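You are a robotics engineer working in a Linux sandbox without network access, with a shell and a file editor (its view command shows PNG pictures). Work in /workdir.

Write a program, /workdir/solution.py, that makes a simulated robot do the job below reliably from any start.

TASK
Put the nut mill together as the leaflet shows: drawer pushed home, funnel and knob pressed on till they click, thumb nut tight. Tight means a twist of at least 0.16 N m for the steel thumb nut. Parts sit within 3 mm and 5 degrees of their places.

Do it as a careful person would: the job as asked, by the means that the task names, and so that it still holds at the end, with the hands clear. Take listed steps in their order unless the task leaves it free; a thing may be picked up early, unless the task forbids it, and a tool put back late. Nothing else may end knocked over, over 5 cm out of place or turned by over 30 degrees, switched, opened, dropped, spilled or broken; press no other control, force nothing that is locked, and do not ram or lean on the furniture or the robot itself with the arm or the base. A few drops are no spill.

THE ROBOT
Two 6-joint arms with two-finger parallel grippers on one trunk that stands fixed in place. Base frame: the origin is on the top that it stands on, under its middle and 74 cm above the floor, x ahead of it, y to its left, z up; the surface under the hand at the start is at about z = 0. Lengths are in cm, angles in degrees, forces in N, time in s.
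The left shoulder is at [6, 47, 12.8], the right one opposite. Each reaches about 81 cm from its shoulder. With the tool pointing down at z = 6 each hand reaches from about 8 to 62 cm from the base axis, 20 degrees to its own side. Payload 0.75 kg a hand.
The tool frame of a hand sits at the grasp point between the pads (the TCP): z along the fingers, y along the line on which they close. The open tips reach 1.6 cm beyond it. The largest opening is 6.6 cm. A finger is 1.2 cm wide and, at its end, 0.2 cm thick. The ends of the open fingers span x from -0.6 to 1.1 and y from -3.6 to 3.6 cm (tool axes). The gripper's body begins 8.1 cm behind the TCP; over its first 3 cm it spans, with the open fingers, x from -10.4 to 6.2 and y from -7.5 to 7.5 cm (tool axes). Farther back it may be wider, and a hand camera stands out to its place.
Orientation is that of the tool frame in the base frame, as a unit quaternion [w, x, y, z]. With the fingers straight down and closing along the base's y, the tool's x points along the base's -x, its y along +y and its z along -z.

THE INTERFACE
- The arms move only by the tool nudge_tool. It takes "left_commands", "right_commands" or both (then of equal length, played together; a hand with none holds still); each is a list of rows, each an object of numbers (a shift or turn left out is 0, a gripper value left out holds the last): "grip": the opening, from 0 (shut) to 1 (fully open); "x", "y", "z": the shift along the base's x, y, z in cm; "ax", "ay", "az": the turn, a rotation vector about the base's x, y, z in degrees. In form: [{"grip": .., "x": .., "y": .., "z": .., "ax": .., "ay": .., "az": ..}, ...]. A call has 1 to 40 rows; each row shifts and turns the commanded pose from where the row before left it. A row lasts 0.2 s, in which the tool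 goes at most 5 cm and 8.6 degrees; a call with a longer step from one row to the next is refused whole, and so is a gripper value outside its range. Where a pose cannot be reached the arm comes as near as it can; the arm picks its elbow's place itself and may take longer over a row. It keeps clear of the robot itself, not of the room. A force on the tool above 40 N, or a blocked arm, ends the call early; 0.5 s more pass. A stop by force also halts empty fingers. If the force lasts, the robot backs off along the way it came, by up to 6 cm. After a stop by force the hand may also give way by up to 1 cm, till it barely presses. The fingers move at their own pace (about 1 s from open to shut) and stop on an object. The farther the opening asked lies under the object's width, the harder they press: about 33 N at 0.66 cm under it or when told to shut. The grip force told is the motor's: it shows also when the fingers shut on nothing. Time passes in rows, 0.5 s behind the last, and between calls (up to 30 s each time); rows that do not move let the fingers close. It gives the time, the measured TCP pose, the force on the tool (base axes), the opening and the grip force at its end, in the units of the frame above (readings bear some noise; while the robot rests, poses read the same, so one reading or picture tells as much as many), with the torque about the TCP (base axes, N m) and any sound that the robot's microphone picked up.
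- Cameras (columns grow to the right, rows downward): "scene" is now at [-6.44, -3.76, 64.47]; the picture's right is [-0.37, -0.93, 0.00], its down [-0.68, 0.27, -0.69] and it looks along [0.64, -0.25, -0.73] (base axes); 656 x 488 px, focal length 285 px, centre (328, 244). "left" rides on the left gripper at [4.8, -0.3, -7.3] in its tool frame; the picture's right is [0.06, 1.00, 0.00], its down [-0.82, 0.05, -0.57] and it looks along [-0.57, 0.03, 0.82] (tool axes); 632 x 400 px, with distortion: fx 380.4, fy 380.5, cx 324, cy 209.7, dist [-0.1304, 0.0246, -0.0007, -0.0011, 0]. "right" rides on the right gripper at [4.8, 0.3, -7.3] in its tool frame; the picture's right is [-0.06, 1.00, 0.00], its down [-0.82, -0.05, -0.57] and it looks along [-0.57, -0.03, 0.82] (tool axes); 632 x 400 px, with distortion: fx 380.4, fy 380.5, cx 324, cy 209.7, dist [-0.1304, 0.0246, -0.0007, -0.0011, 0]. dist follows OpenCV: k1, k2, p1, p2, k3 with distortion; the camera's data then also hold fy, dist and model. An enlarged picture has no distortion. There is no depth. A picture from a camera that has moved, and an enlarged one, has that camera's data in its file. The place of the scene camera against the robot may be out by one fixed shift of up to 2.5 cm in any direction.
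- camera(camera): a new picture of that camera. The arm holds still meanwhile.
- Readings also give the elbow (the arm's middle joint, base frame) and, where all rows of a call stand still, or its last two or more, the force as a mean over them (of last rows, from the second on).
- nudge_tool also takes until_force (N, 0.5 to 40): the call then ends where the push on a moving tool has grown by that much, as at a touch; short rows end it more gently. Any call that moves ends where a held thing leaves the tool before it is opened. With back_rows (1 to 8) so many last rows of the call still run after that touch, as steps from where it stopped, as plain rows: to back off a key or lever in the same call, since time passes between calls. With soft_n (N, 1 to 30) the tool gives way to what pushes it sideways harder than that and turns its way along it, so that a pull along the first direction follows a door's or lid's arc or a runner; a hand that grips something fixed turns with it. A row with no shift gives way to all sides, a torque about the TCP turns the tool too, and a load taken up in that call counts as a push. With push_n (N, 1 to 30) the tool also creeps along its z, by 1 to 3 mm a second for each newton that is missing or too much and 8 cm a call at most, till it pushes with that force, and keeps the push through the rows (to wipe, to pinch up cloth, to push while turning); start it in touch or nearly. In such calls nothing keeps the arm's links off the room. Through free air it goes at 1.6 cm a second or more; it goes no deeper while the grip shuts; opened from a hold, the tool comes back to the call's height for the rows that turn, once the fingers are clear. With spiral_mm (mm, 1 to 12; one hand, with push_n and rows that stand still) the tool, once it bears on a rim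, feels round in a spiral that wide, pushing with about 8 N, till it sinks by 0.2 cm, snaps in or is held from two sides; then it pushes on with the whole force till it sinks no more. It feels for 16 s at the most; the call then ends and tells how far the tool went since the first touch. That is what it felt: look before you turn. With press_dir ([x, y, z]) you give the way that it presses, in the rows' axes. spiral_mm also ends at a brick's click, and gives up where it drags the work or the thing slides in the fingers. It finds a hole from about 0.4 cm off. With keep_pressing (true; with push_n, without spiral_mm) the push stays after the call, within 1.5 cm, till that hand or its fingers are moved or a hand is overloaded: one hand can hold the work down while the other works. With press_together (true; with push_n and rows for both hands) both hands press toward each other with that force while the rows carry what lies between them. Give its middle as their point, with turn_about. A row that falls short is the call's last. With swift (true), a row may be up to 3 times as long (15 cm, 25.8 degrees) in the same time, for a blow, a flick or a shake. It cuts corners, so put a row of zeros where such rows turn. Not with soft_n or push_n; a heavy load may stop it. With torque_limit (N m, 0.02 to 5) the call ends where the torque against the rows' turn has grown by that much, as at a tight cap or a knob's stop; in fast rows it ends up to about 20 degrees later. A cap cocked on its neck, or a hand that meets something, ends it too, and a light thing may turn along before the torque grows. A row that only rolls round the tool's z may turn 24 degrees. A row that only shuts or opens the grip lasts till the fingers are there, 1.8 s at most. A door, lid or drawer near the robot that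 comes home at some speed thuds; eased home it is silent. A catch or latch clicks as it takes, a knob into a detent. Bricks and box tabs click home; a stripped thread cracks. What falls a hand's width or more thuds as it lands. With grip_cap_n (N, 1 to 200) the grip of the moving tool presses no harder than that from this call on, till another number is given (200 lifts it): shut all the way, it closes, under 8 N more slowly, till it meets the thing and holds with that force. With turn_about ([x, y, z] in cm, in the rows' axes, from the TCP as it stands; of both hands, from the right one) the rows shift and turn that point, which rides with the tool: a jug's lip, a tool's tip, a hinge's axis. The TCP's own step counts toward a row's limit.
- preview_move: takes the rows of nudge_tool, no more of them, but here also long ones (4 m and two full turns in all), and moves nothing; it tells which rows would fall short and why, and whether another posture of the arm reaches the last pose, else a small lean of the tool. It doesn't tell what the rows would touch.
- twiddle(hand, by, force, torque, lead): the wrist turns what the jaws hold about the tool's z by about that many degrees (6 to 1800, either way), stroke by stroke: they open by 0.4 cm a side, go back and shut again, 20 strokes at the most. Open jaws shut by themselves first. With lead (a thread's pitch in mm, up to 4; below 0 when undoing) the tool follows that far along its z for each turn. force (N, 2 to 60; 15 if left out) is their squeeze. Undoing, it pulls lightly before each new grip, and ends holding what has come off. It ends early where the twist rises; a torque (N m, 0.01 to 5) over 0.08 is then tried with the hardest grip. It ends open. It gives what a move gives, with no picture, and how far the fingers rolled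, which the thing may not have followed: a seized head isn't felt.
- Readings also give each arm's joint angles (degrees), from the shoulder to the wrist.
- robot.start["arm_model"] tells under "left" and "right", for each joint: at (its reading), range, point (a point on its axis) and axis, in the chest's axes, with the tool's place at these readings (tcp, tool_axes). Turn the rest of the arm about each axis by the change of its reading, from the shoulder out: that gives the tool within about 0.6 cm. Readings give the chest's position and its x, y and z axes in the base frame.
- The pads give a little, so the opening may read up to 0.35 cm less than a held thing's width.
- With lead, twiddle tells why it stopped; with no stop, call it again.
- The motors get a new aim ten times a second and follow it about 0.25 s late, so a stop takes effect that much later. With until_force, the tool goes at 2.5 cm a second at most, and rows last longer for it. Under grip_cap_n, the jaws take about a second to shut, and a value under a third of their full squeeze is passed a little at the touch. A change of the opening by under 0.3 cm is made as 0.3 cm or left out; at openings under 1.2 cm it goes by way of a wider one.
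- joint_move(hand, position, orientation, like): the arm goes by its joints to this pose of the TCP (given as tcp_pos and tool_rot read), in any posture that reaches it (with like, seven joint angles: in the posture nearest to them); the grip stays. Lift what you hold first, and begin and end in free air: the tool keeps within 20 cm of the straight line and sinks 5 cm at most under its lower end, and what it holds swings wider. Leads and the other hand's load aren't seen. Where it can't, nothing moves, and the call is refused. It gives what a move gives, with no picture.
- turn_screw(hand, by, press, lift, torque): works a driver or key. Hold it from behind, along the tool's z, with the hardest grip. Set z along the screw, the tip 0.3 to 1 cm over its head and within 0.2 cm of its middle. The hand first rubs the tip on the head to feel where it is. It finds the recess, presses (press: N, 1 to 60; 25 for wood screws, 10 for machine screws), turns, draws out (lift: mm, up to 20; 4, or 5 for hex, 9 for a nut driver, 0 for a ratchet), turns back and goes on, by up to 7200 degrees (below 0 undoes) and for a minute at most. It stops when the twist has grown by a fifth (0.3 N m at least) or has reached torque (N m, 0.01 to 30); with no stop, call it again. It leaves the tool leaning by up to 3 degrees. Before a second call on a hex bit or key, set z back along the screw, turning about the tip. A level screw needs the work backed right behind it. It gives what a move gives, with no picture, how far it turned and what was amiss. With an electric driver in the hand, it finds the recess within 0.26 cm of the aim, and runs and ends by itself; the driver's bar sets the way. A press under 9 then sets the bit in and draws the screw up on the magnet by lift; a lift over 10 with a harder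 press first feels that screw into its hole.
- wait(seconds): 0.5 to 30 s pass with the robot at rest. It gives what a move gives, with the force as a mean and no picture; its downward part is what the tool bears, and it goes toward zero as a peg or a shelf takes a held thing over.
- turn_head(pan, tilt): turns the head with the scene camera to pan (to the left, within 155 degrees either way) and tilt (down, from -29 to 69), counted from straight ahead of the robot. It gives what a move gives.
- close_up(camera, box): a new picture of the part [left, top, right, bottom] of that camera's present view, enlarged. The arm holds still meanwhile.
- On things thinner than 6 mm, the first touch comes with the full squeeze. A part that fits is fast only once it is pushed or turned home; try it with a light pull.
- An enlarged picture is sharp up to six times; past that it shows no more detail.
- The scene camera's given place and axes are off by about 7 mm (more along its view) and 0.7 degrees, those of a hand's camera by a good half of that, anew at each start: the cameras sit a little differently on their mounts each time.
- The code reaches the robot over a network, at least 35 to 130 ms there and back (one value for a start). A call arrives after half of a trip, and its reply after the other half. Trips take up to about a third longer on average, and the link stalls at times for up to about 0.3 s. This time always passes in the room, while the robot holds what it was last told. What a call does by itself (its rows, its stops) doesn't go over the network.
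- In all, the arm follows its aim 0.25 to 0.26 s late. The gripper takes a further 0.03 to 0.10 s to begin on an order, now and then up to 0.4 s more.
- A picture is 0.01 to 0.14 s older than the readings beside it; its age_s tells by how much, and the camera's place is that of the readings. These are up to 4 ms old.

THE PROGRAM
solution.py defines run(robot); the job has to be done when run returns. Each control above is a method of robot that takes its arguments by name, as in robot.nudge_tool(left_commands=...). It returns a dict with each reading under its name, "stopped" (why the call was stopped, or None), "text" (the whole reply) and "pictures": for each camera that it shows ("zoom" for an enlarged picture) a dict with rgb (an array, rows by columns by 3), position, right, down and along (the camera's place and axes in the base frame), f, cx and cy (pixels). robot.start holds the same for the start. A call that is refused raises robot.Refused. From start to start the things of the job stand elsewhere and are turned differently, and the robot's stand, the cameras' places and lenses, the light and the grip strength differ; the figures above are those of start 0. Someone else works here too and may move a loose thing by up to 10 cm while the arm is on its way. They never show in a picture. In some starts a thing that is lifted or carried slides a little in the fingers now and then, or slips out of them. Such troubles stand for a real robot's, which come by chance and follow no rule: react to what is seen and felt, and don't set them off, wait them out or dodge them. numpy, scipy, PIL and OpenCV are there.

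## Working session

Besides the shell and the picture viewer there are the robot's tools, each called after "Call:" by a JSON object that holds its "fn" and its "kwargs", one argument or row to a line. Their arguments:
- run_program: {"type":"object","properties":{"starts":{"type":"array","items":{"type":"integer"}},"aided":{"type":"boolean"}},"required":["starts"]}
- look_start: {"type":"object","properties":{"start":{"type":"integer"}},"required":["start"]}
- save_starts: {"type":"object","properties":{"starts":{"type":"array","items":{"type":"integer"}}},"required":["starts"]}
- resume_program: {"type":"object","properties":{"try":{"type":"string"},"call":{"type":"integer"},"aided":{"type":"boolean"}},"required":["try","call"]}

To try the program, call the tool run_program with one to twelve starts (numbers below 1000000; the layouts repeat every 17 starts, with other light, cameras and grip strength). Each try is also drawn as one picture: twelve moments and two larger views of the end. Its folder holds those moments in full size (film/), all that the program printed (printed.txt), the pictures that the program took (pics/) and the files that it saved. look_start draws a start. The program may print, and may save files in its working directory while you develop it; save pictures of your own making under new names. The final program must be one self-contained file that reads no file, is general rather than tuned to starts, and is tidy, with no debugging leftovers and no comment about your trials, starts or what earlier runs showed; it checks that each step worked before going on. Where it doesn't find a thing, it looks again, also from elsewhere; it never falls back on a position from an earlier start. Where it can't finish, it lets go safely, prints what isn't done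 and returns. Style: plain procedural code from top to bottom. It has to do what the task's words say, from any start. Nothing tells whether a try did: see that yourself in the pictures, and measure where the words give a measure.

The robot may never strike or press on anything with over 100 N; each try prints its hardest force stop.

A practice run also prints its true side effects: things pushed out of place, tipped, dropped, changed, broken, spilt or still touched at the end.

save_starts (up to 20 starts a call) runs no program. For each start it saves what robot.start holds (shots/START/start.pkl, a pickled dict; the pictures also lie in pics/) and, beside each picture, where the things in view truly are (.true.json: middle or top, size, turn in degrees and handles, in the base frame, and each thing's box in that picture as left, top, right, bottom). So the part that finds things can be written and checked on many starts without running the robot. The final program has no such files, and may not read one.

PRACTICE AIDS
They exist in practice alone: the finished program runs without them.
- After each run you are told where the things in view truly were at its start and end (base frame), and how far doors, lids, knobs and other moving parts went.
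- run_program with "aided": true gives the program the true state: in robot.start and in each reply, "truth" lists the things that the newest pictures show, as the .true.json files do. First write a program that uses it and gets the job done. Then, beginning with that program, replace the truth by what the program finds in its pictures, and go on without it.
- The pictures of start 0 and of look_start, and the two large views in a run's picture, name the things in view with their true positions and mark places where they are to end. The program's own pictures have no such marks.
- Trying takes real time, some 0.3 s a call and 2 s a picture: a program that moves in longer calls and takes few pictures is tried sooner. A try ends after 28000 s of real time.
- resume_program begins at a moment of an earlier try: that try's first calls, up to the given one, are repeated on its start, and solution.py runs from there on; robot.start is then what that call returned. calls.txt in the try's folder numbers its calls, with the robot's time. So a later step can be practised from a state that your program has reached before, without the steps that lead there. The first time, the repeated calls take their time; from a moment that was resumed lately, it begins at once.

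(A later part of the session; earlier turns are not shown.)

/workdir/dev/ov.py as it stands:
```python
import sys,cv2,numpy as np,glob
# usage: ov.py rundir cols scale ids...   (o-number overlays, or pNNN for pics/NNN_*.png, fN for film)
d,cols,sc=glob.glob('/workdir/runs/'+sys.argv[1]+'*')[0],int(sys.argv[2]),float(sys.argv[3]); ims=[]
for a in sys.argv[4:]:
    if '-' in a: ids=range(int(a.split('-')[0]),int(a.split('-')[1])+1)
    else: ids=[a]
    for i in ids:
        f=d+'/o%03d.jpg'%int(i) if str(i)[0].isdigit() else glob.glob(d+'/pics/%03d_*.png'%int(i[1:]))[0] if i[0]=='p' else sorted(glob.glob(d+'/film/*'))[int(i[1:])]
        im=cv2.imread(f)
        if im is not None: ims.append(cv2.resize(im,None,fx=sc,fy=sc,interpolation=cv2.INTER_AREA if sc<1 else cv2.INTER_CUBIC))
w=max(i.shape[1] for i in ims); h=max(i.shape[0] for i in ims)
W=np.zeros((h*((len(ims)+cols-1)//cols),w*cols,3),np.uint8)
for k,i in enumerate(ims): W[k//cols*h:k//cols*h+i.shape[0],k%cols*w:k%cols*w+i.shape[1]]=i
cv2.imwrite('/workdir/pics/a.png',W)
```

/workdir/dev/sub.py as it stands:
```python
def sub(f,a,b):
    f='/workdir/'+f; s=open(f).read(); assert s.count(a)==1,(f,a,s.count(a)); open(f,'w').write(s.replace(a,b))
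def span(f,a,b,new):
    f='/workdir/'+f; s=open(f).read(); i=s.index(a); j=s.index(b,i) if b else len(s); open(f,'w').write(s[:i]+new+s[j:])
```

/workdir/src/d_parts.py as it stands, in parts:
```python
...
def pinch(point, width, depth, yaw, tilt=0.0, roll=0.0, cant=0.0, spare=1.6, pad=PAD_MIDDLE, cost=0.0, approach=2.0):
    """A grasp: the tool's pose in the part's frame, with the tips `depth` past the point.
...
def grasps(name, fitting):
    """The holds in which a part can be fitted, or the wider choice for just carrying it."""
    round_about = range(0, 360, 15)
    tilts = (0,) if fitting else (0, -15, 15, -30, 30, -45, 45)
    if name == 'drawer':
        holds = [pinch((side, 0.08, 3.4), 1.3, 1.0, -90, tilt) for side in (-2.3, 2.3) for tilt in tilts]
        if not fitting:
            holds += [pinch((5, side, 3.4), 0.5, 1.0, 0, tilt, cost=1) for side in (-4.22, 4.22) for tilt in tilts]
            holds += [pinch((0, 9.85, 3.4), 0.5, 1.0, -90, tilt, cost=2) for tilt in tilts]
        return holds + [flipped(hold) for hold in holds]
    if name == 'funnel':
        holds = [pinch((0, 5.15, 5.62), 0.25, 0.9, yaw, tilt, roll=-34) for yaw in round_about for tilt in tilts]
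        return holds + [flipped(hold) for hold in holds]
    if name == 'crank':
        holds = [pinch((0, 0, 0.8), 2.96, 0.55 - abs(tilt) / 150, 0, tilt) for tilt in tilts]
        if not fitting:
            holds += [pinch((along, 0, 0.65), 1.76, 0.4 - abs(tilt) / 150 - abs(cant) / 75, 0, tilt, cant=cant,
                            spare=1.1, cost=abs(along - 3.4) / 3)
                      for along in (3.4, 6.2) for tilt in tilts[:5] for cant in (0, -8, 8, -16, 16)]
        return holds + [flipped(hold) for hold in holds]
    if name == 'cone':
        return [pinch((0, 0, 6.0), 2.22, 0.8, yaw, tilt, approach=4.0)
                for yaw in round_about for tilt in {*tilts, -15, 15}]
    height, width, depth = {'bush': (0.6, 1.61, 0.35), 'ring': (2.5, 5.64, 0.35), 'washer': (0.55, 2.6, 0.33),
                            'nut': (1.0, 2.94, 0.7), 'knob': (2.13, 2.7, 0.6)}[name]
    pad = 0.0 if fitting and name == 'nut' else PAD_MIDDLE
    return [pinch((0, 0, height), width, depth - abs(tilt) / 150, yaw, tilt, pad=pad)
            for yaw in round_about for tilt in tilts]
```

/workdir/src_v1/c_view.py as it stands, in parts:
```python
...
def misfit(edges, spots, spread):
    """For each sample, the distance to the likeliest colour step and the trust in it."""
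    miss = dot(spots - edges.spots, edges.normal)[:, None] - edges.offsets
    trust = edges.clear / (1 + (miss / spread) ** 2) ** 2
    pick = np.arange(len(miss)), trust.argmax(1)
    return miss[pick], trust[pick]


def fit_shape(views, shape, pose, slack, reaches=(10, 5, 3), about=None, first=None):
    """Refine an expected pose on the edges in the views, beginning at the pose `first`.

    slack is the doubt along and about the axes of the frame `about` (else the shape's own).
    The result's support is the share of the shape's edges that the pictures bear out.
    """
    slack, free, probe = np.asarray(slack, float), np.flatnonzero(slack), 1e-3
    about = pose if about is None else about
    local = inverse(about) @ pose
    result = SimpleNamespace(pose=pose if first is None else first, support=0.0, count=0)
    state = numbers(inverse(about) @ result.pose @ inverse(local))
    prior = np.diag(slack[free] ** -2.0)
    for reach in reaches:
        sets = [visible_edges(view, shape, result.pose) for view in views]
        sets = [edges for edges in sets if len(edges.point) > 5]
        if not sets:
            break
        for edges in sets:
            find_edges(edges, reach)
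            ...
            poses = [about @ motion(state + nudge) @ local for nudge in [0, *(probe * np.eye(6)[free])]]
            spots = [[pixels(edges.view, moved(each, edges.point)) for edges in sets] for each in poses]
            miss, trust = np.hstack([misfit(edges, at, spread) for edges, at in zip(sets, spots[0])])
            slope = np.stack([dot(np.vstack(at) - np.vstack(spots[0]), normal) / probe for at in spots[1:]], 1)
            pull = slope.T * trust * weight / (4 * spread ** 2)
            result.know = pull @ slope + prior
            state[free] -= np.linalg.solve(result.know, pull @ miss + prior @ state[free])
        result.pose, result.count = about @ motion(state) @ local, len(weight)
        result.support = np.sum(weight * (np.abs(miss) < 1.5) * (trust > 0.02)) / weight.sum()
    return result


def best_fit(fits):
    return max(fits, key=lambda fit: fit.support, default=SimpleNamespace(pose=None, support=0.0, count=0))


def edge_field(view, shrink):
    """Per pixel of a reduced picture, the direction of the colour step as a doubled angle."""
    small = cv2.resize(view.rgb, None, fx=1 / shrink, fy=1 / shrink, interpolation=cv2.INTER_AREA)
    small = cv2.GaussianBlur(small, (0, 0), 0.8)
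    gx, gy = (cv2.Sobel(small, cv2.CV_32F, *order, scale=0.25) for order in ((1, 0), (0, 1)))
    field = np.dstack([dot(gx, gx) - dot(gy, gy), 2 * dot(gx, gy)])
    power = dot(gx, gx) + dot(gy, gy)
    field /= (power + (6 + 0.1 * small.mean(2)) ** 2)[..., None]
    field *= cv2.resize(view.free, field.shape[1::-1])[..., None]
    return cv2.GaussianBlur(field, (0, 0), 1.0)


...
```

View /workdir/pics/a.png

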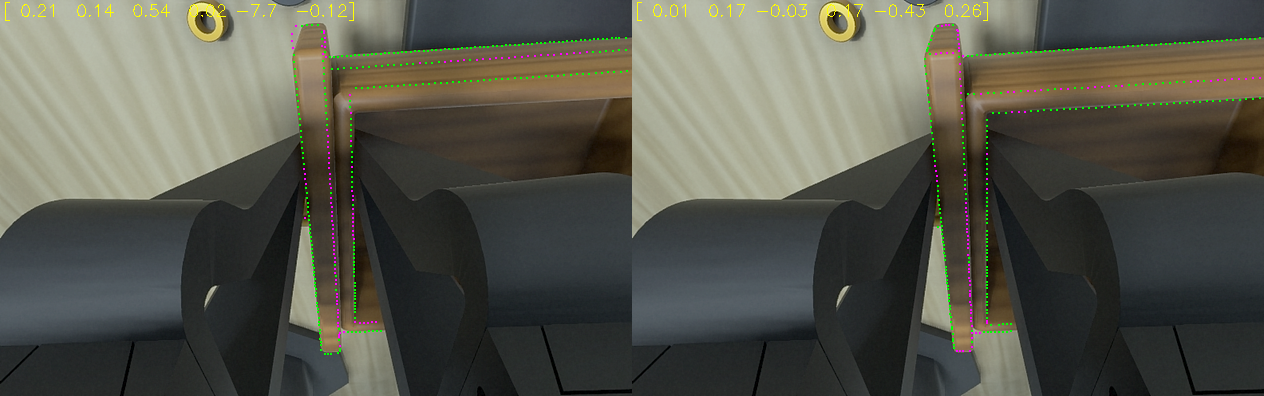

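```bash
cd /workdir && grep -E "spot|OFF|PRINT|relay|take |=====" runs/031_start29/log.txt | cut -c1-330 | head -32; python3 dev/ov.py 031_start29 2 1 2 $(grep "spot" runs/031_start29/log.txt | sed -n '2,3p' | awk '{print $NF}') $(grep -A30 "^\[407\]" runs/031_start29/log.txt | grep spot | head -1 | awk '{print $NF}')
```

```text
[49] spot scene 40 cpu 23 ['drawer 0.79@41(20,6)', 'bush 0.50@41(21,9)', 'knob 1.00@41(38,12)', 'drawer 0.79@41(20,6)', 'bush 0.50@41(21,9)', 'ring 0.87@43(43,-3)', 'funnel 0.83@44(41,-36)', 'crank 0.70@44(51,-46)', 'washer 0.56@44(43,-47)', 'crank 0.75@44(51,-46)', 'washer 0.56@44(43,-47)', 'washer 0.57@44(43,-47)', 'nut 0.57@4
[49] OFF knob -19.30 -28.83 0.00 0.00 0.00 0.00
[49] OFF crank -0.03 -0.06 0.00 0.00 0.00 -88.96
[72] spot right 69 cpu 1 ['bush 0.62@71(55,-34)', 'bush 0.63@72(55,-33)'] missing ['bush'] o 4
[76] spot right 76 cpu 0 [] missing ['bush'] o 5
[82] spot right 79 cpu 1 ['bush 0.67@81(58,-28)', 'bush 0.72@82(57,-28)'] missing [] o 6
[82] OFF bush -42.03 14.47 0.00 -0.00 -0.00 0.00
[84] ===== drawer t 199.6 250
[84] relay washer right 6.01 -12.00 -60 margin 0.6
[84] take right washer cost 0.0 [  40.   44.   62.   -1.   72. -125.]
[107] take right drawer cost 0.0 [77. 43. 60. -1. 76. 71.]
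[167] ===== bush t 329.6 342
[167] NOWAY relay bush 0.6
[167] NOWAY relay bush 0.15
[167] NOWAY relay bush -0.3
[167] PRINT Trying again: the bush is out of reach.
[181] spot scene 173 cpu 15 ['ring 0.87@175(43,-3)', 'nut 0.51@175(44,-4)', 'funnel 0.83@176(41,-36)', 'crank 0.68@176(51,-46)', 'washer 0.50@176(42,-47)', 'crank 0.79@176(51,-46)', 'washer 0.53@176(42,-47)', 'nut 0.52@176(51,-45)', 'washer 0.53@176(42,-47)', 'nut 0.97@178(13,-35)', 'cone 0.90@179(43,18)', 'washer 0.57@179(50,21
[181] OFF crank -0.04 -0.05 0.00 0.00 0.00 -89.21
[181] ===== bush t 337.4 383
[181] relay bush left 15.01 -9.00 -30 margin 0.6
[181] take left bush cost 0.0 [-49.  33.  84.   2.  65.  -4.]
[206] take right bush cost 0.0 [ 77.  18. 107.  -1.  53.   2.]
[251] ===== ring t 455.1 461
[251] take right ring cost 0.0 [ 50.  54.  41.  -1.  85. 132.]
[254] PRINT Trying again: the ring needs another hold.
[254] ===== ring t 463.1 467
[254] take right ring cost 0.0 [ 50.  54.  41.  -1.  85. 124.]
[290] ===== cone t 521.1 539
[290] relay cone left 15.00 -6.00 0 margin 0.6
[290] take left cone cost 0.0 [-38.  29.  80.   2.  72.   2.]
[312] take right cone cost 0.0 [78. 18. 97. -1. 64.  3.]
[367] ===== funnel t 640.3 648
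```

View /workdir/pics/a.png

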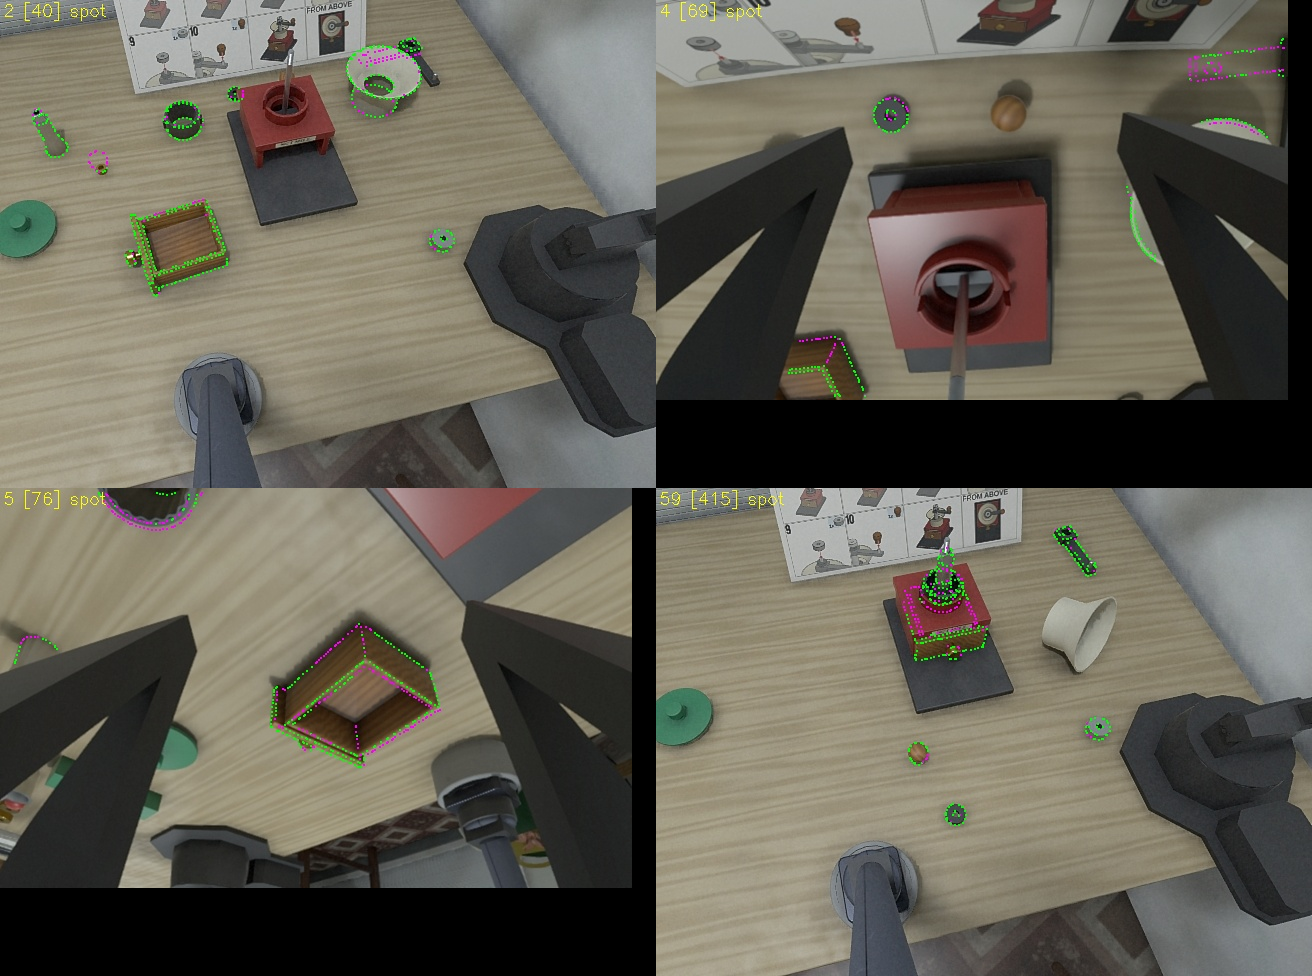

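```bash
cd /workdir && cp -r src src_v2 && python3 - <<'E'
exec(open('dev/sub.py').read())
# score
sub('src/c_view.py',"""    The result's support is the share of the shape's edges that the pictures bear out.
""","""    The result's support is the share of the shape's edges that the pictures bear out. Its score
    also weighs how clearly they show, and its merit how many they are.
""")
sub('src/c_view.py','support=0.0, count=0)\n    state','support=0.0, score=0.0, merit=0.0, count=0)\n    state')
sub('src/c_view.py',"""/ weight.sum()
    return result
""","""/ weight.sum()
        trust = np.concatenate([misfit(edges, at, 1.5)[1] for edges, at in zip(sets, spots[0])])
        result.score, result.merit = weight @ trust / weight.sum(), weight @ (trust - 0.2)
    return result
""")
span('src/c_view.py','def best_fit','def edge_field','''def best_fit(fits, by='score'):
    nothing = SimpleNamespace(pose=None, support=0.0, score=0.0, merit=0.0, count=0)
    return max(fits, key=lambda fit: getattr(fit, by), default=nothing)


''')
sub('src/d_parts.py','pinch((side, 0.08, 3.4)','pinch((side, -0.08, 3.4)')
E
grep -n "best_fit" src/*
```

```text
src/c_view.py:113:def best_fit(fits, by='score'):
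src/f_look.py:110:    return best_fit(fits)
src/f_look.py:153:    fit = best_fit(fit_shape([view], mill_shape(job), job.mill, [0.5, 0.5, 0.05, 0.1, 0.1, 1.5], reaches,
src/f_look.py:192:    fit = best_fit(fits)
src/g_find.py:69:    return best_fit(fits)
src/g_find.py:96:        fit = spun(view, name, best_fit([fit, fit_near(view, name, fit.pose, 1.0)]))
src/h_hold.py:127:        fit = best_fit([fit, turned if turned.support < 0.4 else fit_near(view, name, turned.pose, 1.0)])
src/h_hold.py:141:    fit = best_fit(fit_shape([view], shape, expected, [0.3, 0.04, 0.15, 1.0, 3.0, 4.0 if spins else 0.5], reaches, pads)
src/h_hold.py:146:        slid = best_fit(fit_shape([view], shape, expected, [0.5, 0.1, 0.5, 4, 8, 6 if spins else 2],
src/i_fit.py:39:    fit = best_fit(fits)
src/i_fit.py:49:    fit = best_fit(fit_shape([view], SHAPES['crank'], crank, slack, (12, 8, 5, 3), about, crank @ turn(z=yaw))
```

```bash
cd /workdir && ls src dev runs | head -120 && wc -l src/* && cat dev/mk.sh
```

```text
dev:
base.py
cal.pkl
cal0.py
calls.py
debug.py
e1.py
e10.py
e11.py
e12.py
e2.py
e3.py
e4.py
e5.py
e6.py
e7.py
e8.py
e9.py
fb.py
fb2.py
fb3.py
fe.py
ff.py
ff2.py
fp.py
hooks.py
jobs.py
kin.py
lay.py
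lg.sh
load.py
mk.sh
ml.py
mont.py
ov.py
parts.py
plan2.py
plan_test.py
plot.py
pts.py
res.sh
slips.py
sm.sh
sub.py
sv.py
t1.py
t10.py
t11.py
t12.py
t13.py
t2.py
t3.py
t4.py
t5.py
t6.py
t7.py
t8.py
t9.py
views.py
vis.py

runs:
002_start1
003_start1
004_start1
005_start0
006_start0
006_start13
006_start4
007_start0
008_start0
008_start13
008_start4
009_start0
010_start0
011_start0
012_start0
013_start0
014_start0
015_start0
016_start0
017_start0
018_start0
019_start0
020_start0
021_start0
022_start0
023_start0
024_start0
025_start0
026_start0
027_start0
027_start1
027_start5
028_start1
028_start5
028_start9
029_start1
029_start12
029_start2
029_start3
029_start4
029_start5
029_start6
029_start8
030_start0
030_start10
030_start11
030_start13
030_start14
030_start15
030_start16
030_start7
031_start17
031_start18
031_start19
031_start20
031_start21
031_start22
031_start23
   80 src/a_head.py
  181 src/b_solid.py
  147 src/c_view.py
  143 src/d_parts.py
  331 src/e_arm.py
  241 src/f_look.py
  219 src/g_find.py
  249 src/h_hold.py
  260 src/i_fit.py
  185 src/j_main.py
 2036 total
#!/bin/bash
cd /workdir; cat src/*.py > solution.py; for f in "$@"; do cat dev/$f.py >> solution.py; done; python3 -m py_compile solution.py && wc -l solution.py
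```

```bash
cd /workdir && cat src/a_*.py src/b_*.py
```

```text
"""Assemble the nut mill: drawer, bush, ring, cone, funnel, crank, washer, thumb nut, knob.

Lengths are in cm and poses are 4x4 matrices. Every part is described by a small
solid model whose edges are fitted to the pictures.
"""
import itertools
from types import SimpleNamespace

import cv2
import numpy as np
from scipy import ndimage
from scipy.optimize import least_squares
from scipy.spatial import KDTree
from scipy.spatial.transform import Rotation


# ---------------------------------------------------------------- geometry

def frame(at=(0, 0, 0), rot=None):
    pose = np.eye(4)
    pose[:3, 3] = at
    if rot is not None:
        pose[:3, :3] = rot
    return pose


def shift(x=0.0, y=0.0, z=0.0):
    return frame((x, y, z))


def turn(x=0.0, y=0.0, z=0.0):
    """The pose that turns by this rotation vector, in degrees."""
    return frame(rot=cv2.Rodrigues(np.radians([float(x), float(y), float(z)]))[0])


def motion(step):
    """Six numbers (shift, rotation vector in degrees) as a pose."""
    return shift(*step[:3]) @ turn(*step[3:])


def numbers(pose):
    return np.r_[pose[:3, 3], Rotation.from_matrix(pose[:3, :3]).as_rotvec(degrees=True)]


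def inverse(pose):
    return frame(-pose[:3, :3].T @ pose[:3, 3], pose[:3, :3].T)


def moved(pose, points):
    return np.asarray(points, float) @ pose[:3, :3].T + pose[:3, 3]


def unit(vectors):
    return vectors / (np.linalg.norm(vectors, axis=-1, keepdims=True) + 1e-12)


def dot(a, b):
    return np.sum(a * b, axis=-1)


def wrap(angle, period=360.0):
    return (angle + period / 2) % period - period / 2


def heading(pose):
    return np.degrees(np.arctan2(pose[1, 0], pose[0, 0]))


def lean(pose):
    return np.degrees(np.arccos(np.clip(pose[2, 2], -1, 1)))


def pose_gap(one, other):
    """The distance between two poses, with ten degrees counted as a centimetre."""
    return np.linalg.norm(numbers(inverse(one) @ other) * [1, 1, 1, 0.1, 0.1, 0.1])


def standing(x, y, yaw=0.0, z=0.0):
    return shift(x, y, z) @ turn(z=yaw)


# ---------------------------------------------------------------- solid models
# An edge sample is a row: point, tangent, the normals of the two faces that meet
# there, the radius of the rounding, and its weights as an outline and as a crease.

def edge_rows(points, tangent, first, second, *rest):
    columns = [np.broadcast_to(part, points.shape) for part in (points, tangent, first, second)]
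    return np.hstack(columns + [np.tile(rest, (len(points), 1))])


def box_edges(low, high, side, step, *rest):
    rows, axes = [], np.eye(3)
    for along in range(3):
        a, b = (along + 1) % 3, (along + 2) % 3
        count = max(2, round((high[along] - low[along]) / step))
        for sa, sb in itertools.product((-1, 1), repeat=2):
            points = np.zeros((count, 3))
            points[:, along] = np.linspace(low[along], high[along], count + 2)[1:-1]
            points[:, a] = high[a] if sa > 0 else low[a]
            points[:, b] = high[b] if sb > 0 else low[b]
            first = sa * axes[a] * (1 if a == 2 else side)
            second = sb * axes[b] * (1 if b == 2 else side)
            if side > 0 or along == 2 or (sa if a == 2 else sb) > 0:
                rows.append(edge_rows(points, axes[along], first, second, *rest))
    return np.vstack(rows)


def block(x, y, z, step=0.3, rounding=0.0, outline=1.0, crease=0.0, pocket=None, inner=1.0):
    """A box, with an optional box-shaped pocket that is open upward."""
    low, high = np.array([x, y, z], float).T
    rows = box_edges(low, high, 1, step, rounding, outline, crease)
    if pocket is not None:
        pocket = np.array(pocket, float).T
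        rows = np.vstack([rows, box_edges(*pocket, -1, step, rounding, inner * outline, inner * crease)])
    return SimpleNamespace(kind='block', low=low, high=high, pocket=pocket, rows=rows, place=np.eye(4))


def lathe(profile, step=0.15, place=None, outline=1.0, crease=1.0, sides=1.0, slot=0.0):
    """A turned solid. The profile (radius, height) runs up the outside and down the inside."""
    profile = np.array(profile, float)
    run = np.roll(profile, -1, 0) - profile
    normals = unit(np.c_[run[:, 1], -run[:, 0]])
    rows = []
    for (radius, z), before, after in zip(profile, np.roll(normals, 1, 0), normals):
        if radius > 0:
            angles = np.linspace(0, 2 * np.pi, 4 * round(radius * 1.6 / step + 1), endpoint=False)
            out = np.c_[np.cos(angles), np.sin(angles), 0 * angles]
            first, second = (out * n[0] + [0, 0, n[1]] for n in (before, after))
            sharp = crease * (before @ after < 0.8 and before[0] * after[1] > before[1] * after[0])
            rows.append(edge_rows(out * radius + [0, 0, z], np.cross([0, 0, 1], out),
                                  first, second, 0.0, outline, sharp))
    rows = np.vstack(rows)
    return SimpleNamespace(kind='lathe', profile=profile, run=run, normals=normals, step=step, sides=sides,
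                           slot=slot, rows=rows[np.abs(rows[:, 0]) >= slot],
                           place=np.eye(4) if place is None else place)


def wire(points, weight=1.0):
    """An edge that is drawn through these points and hides nothing."""
    points = np.asarray(points, float)
    rows = edge_rows(points, unit(np.gradient(points, axis=0)), 0.0, 0.0, 0.0, weight, weight)
    return SimpleNamespace(kind='wire', rows=rows, place=np.eye(4))


def circle(radius, z, step=0.05, weight=1.0):
    angles = np.arange(0, 2 * np.pi, step / radius)
    return wire(np.c_[radius * np.cos(angles), radius * np.sin(angles), z + 0 * angles], weight)


def screen(*corners):
    """A triangle that hides what lies behind it and has no edges of its own."""
    return SimpleNamespace(kind='screen', corners=np.array(corners, float), place=np.eye(4))


def placed(shape, pose):
    return [SimpleNamespace(**{**vars(solid), 'place': pose @ solid.place}) for solid in shape]


def side_lines(solid, eye):
    """Where the sight lines graze the flanks of a turned solid."""
    rows = []
    for (radius, z), run, normal in zip(solid.profile, solid.run, solid.normals):
        if normal[0] > 0.05:
            cosine = (radius - normal[1] * (eye[2] - z) / normal[0]) / (np.hypot(*eye[:2]) + 1e-9)
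            share = np.linspace(0, 1, round(np.hypot(*run) / solid.step) + 3)[1:-1, None]
            for side in (-1, 1):
                angle = np.arctan2(eye[1], eye[0]) + side * np.arccos(np.clip(cosine, -1, 1))
                out, up = np.array([np.cos(angle), np.sin(angle), 0]), np.array([0, 0, 1.0])
                along, face = out * run[0] + up * run[1], out * normal[0] + up * normal[1]
                weight = solid.sides * (abs(cosine) < 0.98 and abs(radius * out[0]) >= solid.slot)
                rows.append(edge_rows(out * radius + up * z + share * along, unit(along),
                                      face, face, 0.0, weight, weight))
    return rows


def slab_span(low, high, origin, ray):
    ray = np.where(np.abs(ray) < 1e-9, 1e-9, ray)
    one, two = (low - origin) / ray, (high - origin) / ray
    return np.maximum(np.minimum(one, two).max(1), 0), np.minimum(np.maximum(one, two).min(1), 1)


def blocks_sight(solid, points, eye):
    """Which of the points the solid hides from the eye (both in its shape's frame)."""
    back = inverse(solid.place)
    origin = moved(back, points)
    ray = moved(back, eye) - origin
    if solid.kind == 'screen':
        corner, (one, two) = solid.corners[0], solid.corners[1:] - solid.corners[0]
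        basis = np.linalg.inv([one, two, np.cross(one, two)])
        origin, ray = (origin - corner) @ basis, ray @ basis
        t = -origin[:, 2] / (ray[:, 2] + 1e-12)
        u, v = (origin[:, :2] + t[:, None] * ray[:, :2]).T
        return (t > 0) & (t < 1) & (u >= 0) & (v >= 0) & (u + v <= 1)
    if solid.kind == 'block':
        enter, leave = slab_span(solid.low, solid.high, origin, ray)
        hit = enter < leave
        if solid.pocket is not None:
            first, last = slab_span(solid.pocket[0] - 1e-3, solid.pocket[1] + 1e-3, origin, ray)
            hit &= (first > enter) | (last < leave)
        return hit
    hit = np.zeros(len(origin), bool)
    for (radius, z), (wider, higher) in zip(solid.profile, solid.run):
        if radius == 0 and wider == 0:
            continue
        higher = higher if abs(higher) > 1e-3 else 1e-3
        r0, r1 = radius + wider / higher * (origin[:, 2] - z), wider / higher * ray[:, 2]
        a = dot(ray[:, :2], ray[:, :2]) - r1 * r1
        b = dot(origin[:, :2], ray[:, :2]) - r0 * r1
        square = b * b - a * (dot(origin[:, :2], origin[:, :2]) - r0 * r0)
        for sign in (-1, 1):
            t = (-b + sign * np.sqrt(np.maximum(square, 0))) / (a + 1e-12)
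            share = (origin[:, 2] + t * ray[:, 2] - z) / higher
            hit |= ((square > 0) & (t > 0) & (t < 1) & (share >= 0) & (share <= 1)
                    & (np.abs(origin[:, 0] + t * ray[:, 0]) >= solid.slot))
    return hit


def hidden(things, points, eye):
    """Which points lie behind one of the things, given as (shape, pose)."""
    mask = np.zeros(len(points), bool)
    for shape, pose in things:
        back = inverse(pose)
        local, local_eye = moved(back, points), moved(back, eye)
        for solid in shape:
            if solid.kind != 'wire':
                mask |= blocks_sight(solid, local, local_eye)
    return mask


def all_edges(shape, eye):
    """Points, tangents, weights and probes (just off the surface) of a shape's edges."""
    found = []
    for solid in shape:
        local = moved(inverse(solid.place), eye)
        rows = np.vstack([solid.rows] + (side_lines(solid, local) if solid.kind == 'lathe' else []))
        point, tangent, first, second = (rows[:, i:i + 3] for i in (0, 3, 6, 9))
        rounding, outline, crease = rows[:, 12:].T
        sight, between = local - point, unit(first + second)
        faces = (dot(first, sight) > -1e-6).astype(int) + (dot(second, sight) > -1e-6)
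        across = unit(np.cross(tangent, sight))
        across *= np.sign(dot(across, between))[:, None]
        outward = np.where(faces[:, None] == 1, across, between)
        seen = point + rounding[:, None] * (outward - between / (dot(between, first)[:, None] + 1e-9))
        found.append((moved(solid.place, seen), tangent @ solid.place[:3, :3].T,
                      outline * (faces == 1) + crease * (faces == 2),
                      moved(solid.place, point + 0.02 * (between + unit(sight)))))
    return [np.concatenate(column) for column in zip(*found)]


def surface_points(shape, spacing=0.45):
    """A thin cloud of points on a shape, for keeping the hands off it."""
    clouds = []
    for solid in shape:
        rows = [solid.rows]
        if solid.kind == 'lathe':
            for angle in range(0, 180, 10):
                rows += side_lines(solid, 1e3 * turn(z=angle)[:3, 0])
        clouds.append(moved(solid.place, np.vstack(rows)[:, :3]))
    cloud = np.vstack(clouds)
    cloud = cloud[np.argsort(-cloud[:, 2])]
    return cloud[np.unique(np.round(cloud / spacing), axis=0, return_index=True)[1]]
```

```bash
cd /workdir && cat src/c_*.py src/d_*.py
```

```text
# ---------------------------------------------------------------- pictures

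def make_view(picture):
    rotation = Rotation.from_matrix(np.c_[picture['right'], picture['down'], picture['along']])
    rgb = np.asarray(picture['rgb'], np.float32)
    return SimpleNamespace(
        rgb=rgb, soft=cv2.GaussianBlur(rgb, (0, 0), 1.0), size=np.array(rgb.shape[1::-1]),
        pose=frame(picture['position'], rotation.as_matrix()), blockers=[],
        free=np.ones(rgb.shape[:2], np.float32),
        focal=np.array([picture['f'], picture.get('fy', picture['f'])]),
        centre=np.array([picture['cx'], picture['cy']]) - 0.5, dist=picture.get('dist'))


def pixels(view, points, camera=None):
    local = moved(inverse(view.pose if camera is None else camera), points)
    flat = np.clip(local[..., :2] / np.maximum(local[..., 2:], 1e-3), -1.6, 1.6)
    if view.dist is not None:
        k1, k2, p1, p2, k3 = view.dist
        x, y = flat[..., 0], flat[..., 1]
        r2 = x * x + y * y
        gain = 1 + r2 * (k1 + r2 * (k2 + r2 * k3))
        flat = np.stack([x * gain + 2 * p1 * x * y + p2 * (r2 + 2 * x * x),
                         y * gain + p1 * (r2 + 2 * y * y) + 2 * p2 * x * y], -1)
    return flat * view.focal + view.centre


def in_picture(view, spots, margin=4):
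    return np.all((spots > margin) & (spots < view.size - 1 - margin), axis=-1)


def colours(image, spots):
    """The image's values at these spots, interpolated."""
    grid = np.asarray(spots, np.float32).reshape(len(spots), -1, 2)
    values = cv2.remap(image, grid, None, cv2.INTER_LINEAR, borderMode=cv2.BORDER_REPLICATE)
    return values.reshape(spots.shape[:-1] + image.shape[2:])


def visible_edges(view, shape, pose, gap=3.0):
    """The edge samples of a shape that this view should show, some pixels apart."""
    eye = view.pose[:3, 3]
    point, tangent, weight, probe = all_edges(shape, moved(inverse(pose), eye))
    spots = pixels(view, moved(pose, point))
    index = np.flatnonzero((weight > 0) & in_picture(view, spots))
    index = index[~hidden([(shape, pose)] + view.blockers, moved(pose, probe[index]), eye)]
    index = index[np.unique(np.round(spots[index] / gap) @ [1, 10000], return_index=True)[1]]
    along = unit(pixels(view, moved(pose, point[index] + 0.01 * tangent[index])) - spots[index])
    return SimpleNamespace(view=view, index=index, point=point[index], weight=weight[index],
                           spots=spots[index], normal=along[:, ::-1] * [1, -1])


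def find_edges(edges, reach):
    """Along each sample's normal: the offsets and clearness of the three best colour steps."""
    offsets = np.arange(-reach - 2, reach + 3.0)
    along = edges.normal[:, ::-1] * [1, -1]
    line = edges.spots[:, None] + offsets[:, None] * edges.normal[:, None]
    strip = sum(colours(edges.view.soft, line + side * along[:, None]) for side in (-2, 0, 2)) / 3
    step = np.linalg.norm(strip[:, 2:] - strip[:, :-2], axis=2)
    before, peak, after = step[:, :-2], step[:, 1:-1], step[:, 2:]
    clear = peak / (peak + 6 + 0.08 * strip[:, 2:-2].mean(2))
    clear *= (peak > before) & (peak >= after) & (peak > 0.25 * peak.max(1, keepdims=True))
    clear = np.clip((clear - 0.2) / 0.6, 0, 1)
    where = offsets[2:-2] + 0.5 * (before - after) / np.minimum(before - 2 * peak + after, -1e-6)
    best = np.argsort(-clear, axis=1)[:, :3]
    edges.offsets, edges.clear = np.take_along_axis(where, best, 1), np.take_along_axis(clear, best, 1)


def misfit(edges, spots, spread):
    """For each sample, the distance to the likeliest colour step and the trust in it."""
    miss = dot(spots - edges.spots, edges.normal)[:, None] - edges.offsets
    trust = edges.clear / (1 + (miss / spread) ** 2) ** 2
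    pick = np.arange(len(miss)), trust.argmax(1)
    return miss[pick], trust[pick]


def fit_shape(views, shape, pose, slack, reaches=(10, 5, 3), about=None, first=None):
    """Refine an expected pose on the edges in the views, beginning at the pose `first`.

    slack is the doubt along and about the axes of the frame `about` (else the shape's own).
    The result's support is the share of the shape's edges that the pictures bear out. Its score
    also weighs how clearly they show, and its merit how many they are.
    """
    slack, free, probe = np.asarray(slack, float), np.flatnonzero(slack), 1e-3
    about = pose if about is None else about
    local = inverse(about) @ pose
    result = SimpleNamespace(pose=pose if first is None else first, support=0.0, score=0.0, merit=0.0, count=0)
    state = numbers(inverse(about) @ result.pose @ inverse(local))
    prior = np.diag(slack[free] ** -2.0)
    for reach in reaches:
        sets = [visible_edges(view, shape, result.pose) for view in views]
        sets = [edges for edges in sets if len(edges.point) > 5]
        if not sets:
            break
        for edges in sets:
            find_edges(edges, reach)
        weight = np.concatenate([edges.weight for edges in sets])
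        normal = np.concatenate([edges.normal for edges in sets])
        for spread in np.geomspace(reach / 2, max(reach / 5, 0.8), 4):
            poses = [about @ motion(state + nudge) @ local for nudge in [0, *(probe * np.eye(6)[free])]]
            spots = [[pixels(edges.view, moved(each, edges.point)) for edges in sets] for each in poses]
            miss, trust = np.hstack([misfit(edges, at, spread) for edges, at in zip(sets, spots[0])])
            slope = np.stack([dot(np.vstack(at) - np.vstack(spots[0]), normal) / probe for at in spots[1:]], 1)
            pull = slope.T * trust * weight / (4 * spread ** 2)
            result.know = pull @ slope + prior
            state[free] -= np.linalg.solve(result.know, pull @ miss + prior @ state[free])
        result.pose, result.count = about @ motion(state) @ local, len(weight)
        result.support = np.sum(weight * (np.abs(miss) < 1.5) * (trust > 0.02)) / weight.sum()
        trust = np.concatenate([misfit(edges, at, 1.5)[1] for edges, at in zip(sets, spots[0])])
        result.score, result.merit = weight @ trust / weight.sum(), weight @ (trust - 0.2)
    return result


def best_fit(fits, by='score'):
    nothing = SimpleNamespace(pose=None, support=0.0, score=0.0, merit=0.0, count=0)
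    return max(fits, key=lambda fit: getattr(fit, by), default=nothing)


def edge_field(view, shrink):
    """Per pixel of a reduced picture, the direction of the colour step as a doubled angle."""
    small = cv2.resize(view.rgb, None, fx=1 / shrink, fy=1 / shrink, interpolation=cv2.INTER_AREA)
    small = cv2.GaussianBlur(small, (0, 0), 0.8)
    gx, gy = (cv2.Sobel(small, cv2.CV_32F, *order, scale=0.25) for order in ((1, 0), (0, 1)))
    field = np.dstack([dot(gx, gx) - dot(gy, gy), 2 * dot(gx, gy)])
    power = dot(gx, gx) + dot(gy, gy)
    field /= (power + (6 + 0.1 * small.mean(2)) ** 2)[..., None]
    field *= cv2.resize(view.free, field.shape[1::-1])[..., None]
    return cv2.GaussianBlur(field, (0, 0), 1.0)


def slide_search(view, shape, poses, radius, shrink=2, keep=3):
    """Slide each pose's outline over the picture: the best (score, pose, pixel shift) found."""
    reach = int(radius / shrink) + 1
    field = np.pad(edge_field(view, shrink), ((reach, reach), (reach, reach), (0, 0)))
    found = []
    for pose in poses:
        edges = visible_edges(view, shape, pose, gap=2.0 * shrink)
        score = np.zeros((2 * reach + 1, 2 * reach + 1), np.float32)
        nx, ny = edges.normal.T
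        cells = np.round((edges.spots + 0.5) / shrink - 0.5).astype(int)
        for (x, y), a, b in zip(cells, edges.weight * (nx * nx - ny * ny), edges.weight * 2 * nx * ny):
            window = field[y:y + 2 * reach + 1, x:x + 2 * reach + 1]
            score += float(a) * window[..., 0] + float(b) * window[..., 1]
        score /= edges.weight.sum() + 5
        rows, columns = np.nonzero(score >= cv2.dilate(score, np.ones((5, 5))))
        for i in np.argsort(-score[rows, columns])[:keep]:
            found.append((score[rows[i], columns[i]], pose, shrink * np.array([columns[i] - reach, rows[i] - reach])))
    return sorted(found, key=lambda item: -item[0])[:keep]


# ---------------------------------------------------------------- the mill and its parts
# The mill's frame lies on the table under the shaft, with x toward the mill's back.

SHAFT_TOP = 18.5
SHAFT = [lathe([(0, 7.47), (0.4, 7.47), (0.4, 18.28), (0.29, SHAFT_TOP), (0, SHAFT_TOP)], step=0.06)]
COLLAR = [lathe([(3.295, 7.47), (3.295, 9.43), (2.91, 9.43), (2.91, 7.47)], step=0.1, slot=0.7, crease=0.3)]
MILL = [block((-14.8, 6.98), (-7.5, 7.5), (0, 1.36), rounding=0.27),
        block((-5.81, 5.81), (-6.01, 6.01), (6.02, 7.47), rounding=0.18,
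              pocket=((-2, 2), (-2, 2), (6.3, 7.47)), inner=0),
        block((-5.45, 5.49), (4.64, 5.59), (1.36, 6.02), rounding=0.1),
        block((-5.45, 5.49), (-5.59, -4.64), (1.36, 6.02), rounding=0.1),
        block((4.7, 5.49), (-4.64, 4.64), (1.36, 6.02), outline=0)] + COLLAR + SHAFT
MILL_POINTS = surface_points(MILL)

SHAPES = {
    'drawer': [block((-0.73, 0), (-5.4, 5.4), (0, 4.5), step=0.15, rounding=0.15, crease=0.3),
               block((0, 10.11), (-4.48, 4.48), (0, 4.32), step=0.15, rounding=0.1, crease=0.3,
                     pocket=((0.575, 9.6), (-3.97, 3.97), (0.5, 4.32))),
               lathe([(0, 0.73), (0.52, 0.73), (0.52, 1.85), (0.97, 1.85), (0.97, 2.74), (0.87, 2.84), (0, 2.84)],
                     step=0.08, place=shift(z=2.5) @ turn(y=-90))],
    'bush': [lathe([(0.457, 0), (0.755, 0), (0.805, 0.05), (0.805, 0.95), (0.755, 1), (0.457, 1)], step=0.04)],
    'ring': [lathe([(1.89, 0), (2.82, 0), (2.82, 3), (2.44, 3)], step=0.08),
             block((2.7, 3.26), (-0.42, 0.42), (0.38, 2.01), step=0.08, crease=1),
             block((-3.26, -2.7), (-0.42, 0.42), (0.38, 2.01), step=0.08, crease=1)],
    'cone': [lathe([(0, 0), (1.73, 0), (1.11, 2.83), (1.11, 7.24), (0, 7.24)], step=0.08, sides=0.5),
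             block((-0.69, 0.69), (-0.69, 0.69), (7.24, 8.66), step=0.06, rounding=0.06, crease=0.5),
             circle(0.47, 8.66)],
    'funnel': [lathe([(3.5, 0), (3.82, 0), (3.82, 3.4), (5.82, 6.43), (5.55, 6.43), (3.45, 3.35),
                      (2.37, 3.35), (2.37, 3.1), (3.5, 3.1)], step=0.12)],
    'crank': [block((-1.48, 1.48), (-1.48, 1.48), (0, 1.39), step=0.08, rounding=0.06, crease=0.5,
                    pocket=((-0.77, 0.77), (-0.77, 0.77), (0, 1.39))),
              block((1.48, 9.6), (-0.88, 0.88), (0, 0.99), step=0.1, rounding=0.08, crease=0.3),
              lathe([(0, 0.99), (0.38, 0.99), (0.38, 2.09), (0.28, 2.24), (0, 2.24)], step=0.05, place=shift(8.53))],
    'washer': [lathe([(0.453, 0), (1.25, 0), (1.3, 0.05), (1.3, 0.75), (1.25, 0.8), (0.453, 0.8)], step=0.04)],
    'nut': [lathe([(0.433, 0), (1, 0), (1, 0.4), (1.47, 0.4), (1.47, 1.6), (0.433, 1.6)], step=0.04)],
    'knob': [lathe([(0, 0), (0.88, 0), (0.88, 0.85), (1.25, 1.5), (1.35, 2.13), (1.25, 2.73), (0.85, 3.1), (0, 3.1)],
                   step=0.05, crease=0)]}
POINTS = {name: surface_points(shape) for name, shape in SHAPES.items()}

# Per part, in the leaflet's order: its place on the mill and the turn after which it looks the same
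# (0 if it is round). Then three heights above its place: where it clears the shaft or pin, where
# it enters its close fit, and below which it is surely in that fit.
PIN = shift(8.53, 0, 0.99)
DROOP = shift(1.1) @ turn(y=4) @ shift(-1.1)
SEATS = {'drawer': shift(-5.53, 0, 1.36), 'bush': shift(z=6.7), 'ring': standing(0, 0, 90, 7.47),
         'cone': shift(z=7.7), 'funnel': shift(z=7.47), 'crank': standing(0, 0, -90, 14.94),
         'washer': shift(z=16.36), 'nut': shift(z=17.2), 'knob': standing(0, 0, -90, 14.94) @ DROOP @ PIN}
PERIOD = {'drawer': 360, 'bush': 0, 'ring': 180, 'cone': 90, 'funnel': 0, 'crank': 360,
          'washer': 0, 'nut': 0, 'knob': 0}
ENTRY = {name: SHAFT_TOP - seat[2, 3] for name, seat in SEATS.items()} | {'drawer': 0.0, 'knob': 1.25}
GATE = ENTRY | {'ring': 1.96, 'funnel': 1.96, 'crank': 1.42}
ENTERED = {'bush': 10.5, 'ring': 0.6, 'cone': 8.0, 'funnel': 0.9, 'crank': 0.6, 'washer': 1.3, 'nut': 1.05, 'knob': 0.6}


# ---------------------------------------------------------------- the gripper and its grasps

FULL_OPENING = 6.6
TIP = 1.45
PAD_MIDDLE = 0.28
PADS = shift(PAD_MIDDLE, 0, TIP - 0.5)
MARGINS = (0.6, 0.15, -0.3)


def finger_edges(width):
    """The straight outlines that the fingers show to their own camera."""
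    lines = [((0.59, 0, 1.37), (-0.06, 0, 1.37), 12), ((-0.16, 0.005, 1.24), (-2.06, 0.537, -3.95), 60),
             ((0.9, 0.205, 1.27), (1.45, 1.484, -1.55), 50)]
    return [wire((np.linspace(a, b, count) + [0, width / 2, 0]) * [1, side, 1])
            for a, b, count in lines for side in (-1, 1)]


def finger_screens(width):
    """What the fingers hide from their own camera."""
    near, outer, far = (0.78, -0.03, 1.48), (0.98, 0.2, 1.48), (-0.3, -0.03, 1.48)
    notch, bump, root = (2.2, 0.42, -4.35), (2.8, 0.48, -4.95), (2.6, 0.5, -6.8)
    heel, flank, beside = (-3.0, 0.7, -6.8), (2.1, 2.9, -4.35), (2.8, 5, -4.95)
    corners = [(near, far, heel), (near, heel, notch), (notch, heel, root), (notch, root, bump),
               (near, outer, flank), (near, flank, notch), (bump, beside, root), (beside, (2.6, 5, -6.8), root)]
    return [screen(*(np.add(each, [0, width / 2, 0]) * [1, side, 1])) for each in corners for side in (-1, 1)]


def hand_hulls(width, margin):
    """Tapered boxes that enclose the hand, its body with a margin: x0, x1, y0, y1, z at the back and at the front."""
    half = width / 2
    body = [[(-3.2, 3.2, -7.6, 7.6, -13), (-3.2, 3.2, -7.6, 7.6, -8.1)],
            [(-10.5, -3, -2, 2, -14.5), (-10.5, -3, -2, 2, -8.1)],
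            [(2, 9.4, -2.6, 2.6, -15), (2, 7.2, -2.2, 2.2, -6.2)],
            [(-3.9, 3.9, -3.9, 3.9, -24), (-3.9, 3.9, -3.9, 3.9, -12)]]
    hulls = list(body + margin * np.array([-1, 1, -1, 1, 0]))
    for (back, front) in [((-1.8, 1.6, 0.45, 2.3, -3.2), (-0.25, 0.9, 0, 0.2, 1.55)),
                          ((-2.8, 3.0, 0.6, 4.1, -8.1), (-1.8, 2.6, 0.45, 2.4, -3.2))]:
        hulls.append([(x0, x1, half + y0, half + y1, z) for x0, x1, y0, y1, z in (back, front)])
        hulls.append([(x0, x1, -half - y1, -half - y0, z) for x0, x1, y0, y1, z in (back, front)])
    return np.array(hulls, float)


def pinch(point, width, depth, yaw, tilt=0.0, roll=0.0, cant=0.0, spare=1.6, pad=PAD_MIDDLE, cost=0.0, approach=2.0):
    """A grasp: the tool's pose in the part's frame, with the tips `depth` past the point.

    The fingers come on canted against the faces that they take, and these square up as they close.
    """
    pose, closed = (turn(z=yaw) @ shift(*point) @ turn(x=angle) @ turn(y=180 + tilt) @ shift(-pad, 0, depth - TIP)
                    for angle in (roll + cant, roll))
    return SimpleNamespace(pose=pose, closed=closed, width=width, opening=min(width + spare, FULL_OPENING),
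                           cost=cost + abs(tilt) / 15 + abs(cant) / 5, approach=approach + depth - 0.5)


def flipped(grasp):
    """The same hold with the hand turned half way round."""
    half_turn = shift(PAD_MIDDLE) @ turn(z=180) @ shift(-PAD_MIDDLE)
    return SimpleNamespace(**{**vars(grasp), 'pose': grasp.pose @ half_turn, 'closed': grasp.closed @ half_turn})


def grasps(name, fitting):
    """The holds in which a part can be fitted, or the wider choice for just carrying it."""
    round_about = range(0, 360, 15)
    tilts = (0,) if fitting else (0, -15, 15, -30, 30, -45, 45)
    if name == 'drawer':
        holds = [pinch((side, -0.08, 3.4), 1.3, 1.0, -90, tilt) for side in (-2.3, 2.3) for tilt in tilts]
        if not fitting:
            holds += [pinch((5, side, 3.4), 0.5, 1.0, 0, tilt, cost=1) for side in (-4.22, 4.22) for tilt in tilts]
            holds += [pinch((0, 9.85, 3.4), 0.5, 1.0, -90, tilt, cost=2) for tilt in tilts]
        return holds + [flipped(hold) for hold in holds]
    if name == 'funnel':
        holds = [pinch((0, 5.15, 5.62), 0.25, 0.9, yaw, tilt, roll=-34) for yaw in round_about for tilt in tilts]
        return holds + [flipped(hold) for hold in holds]
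    if name == 'crank':
        holds = [pinch((0, 0, 0.8), 2.96, 0.55 - abs(tilt) / 150, 0, tilt) for tilt in tilts]
        if not fitting:
            holds += [pinch((along, 0, 0.65), 1.76, 0.4 - abs(tilt) / 150 - abs(cant) / 75, 0, tilt, cant=cant,
                            spare=1.1, cost=abs(along - 3.4) / 3)
                      for along in (3.4, 6.2) for tilt in tilts[:5] for cant in (0, -8, 8, -16, 16)]
        return holds + [flipped(hold) for hold in holds]
    if name == 'cone':
        return [pinch((0, 0, 6.0), 2.22, 0.8, yaw, tilt, approach=4.0)
                for yaw in round_about for tilt in {*tilts, -15, 15}]
    height, width, depth = {'bush': (0.6, 1.61, 0.35), 'ring': (2.5, 5.64, 0.35), 'washer': (0.55, 2.6, 0.33),
                            'nut': (1.0, 2.94, 0.7), 'knob': (2.13, 2.7, 0.6)}[name]
    pad = 0.0 if fitting and name == 'nut' else PAD_MIDDLE
    return [pinch((0, 0, height), width, depth - abs(tilt) / 150, yaw, tilt, pad=pad)
            for yaw in round_about for tilt in tilts]
```

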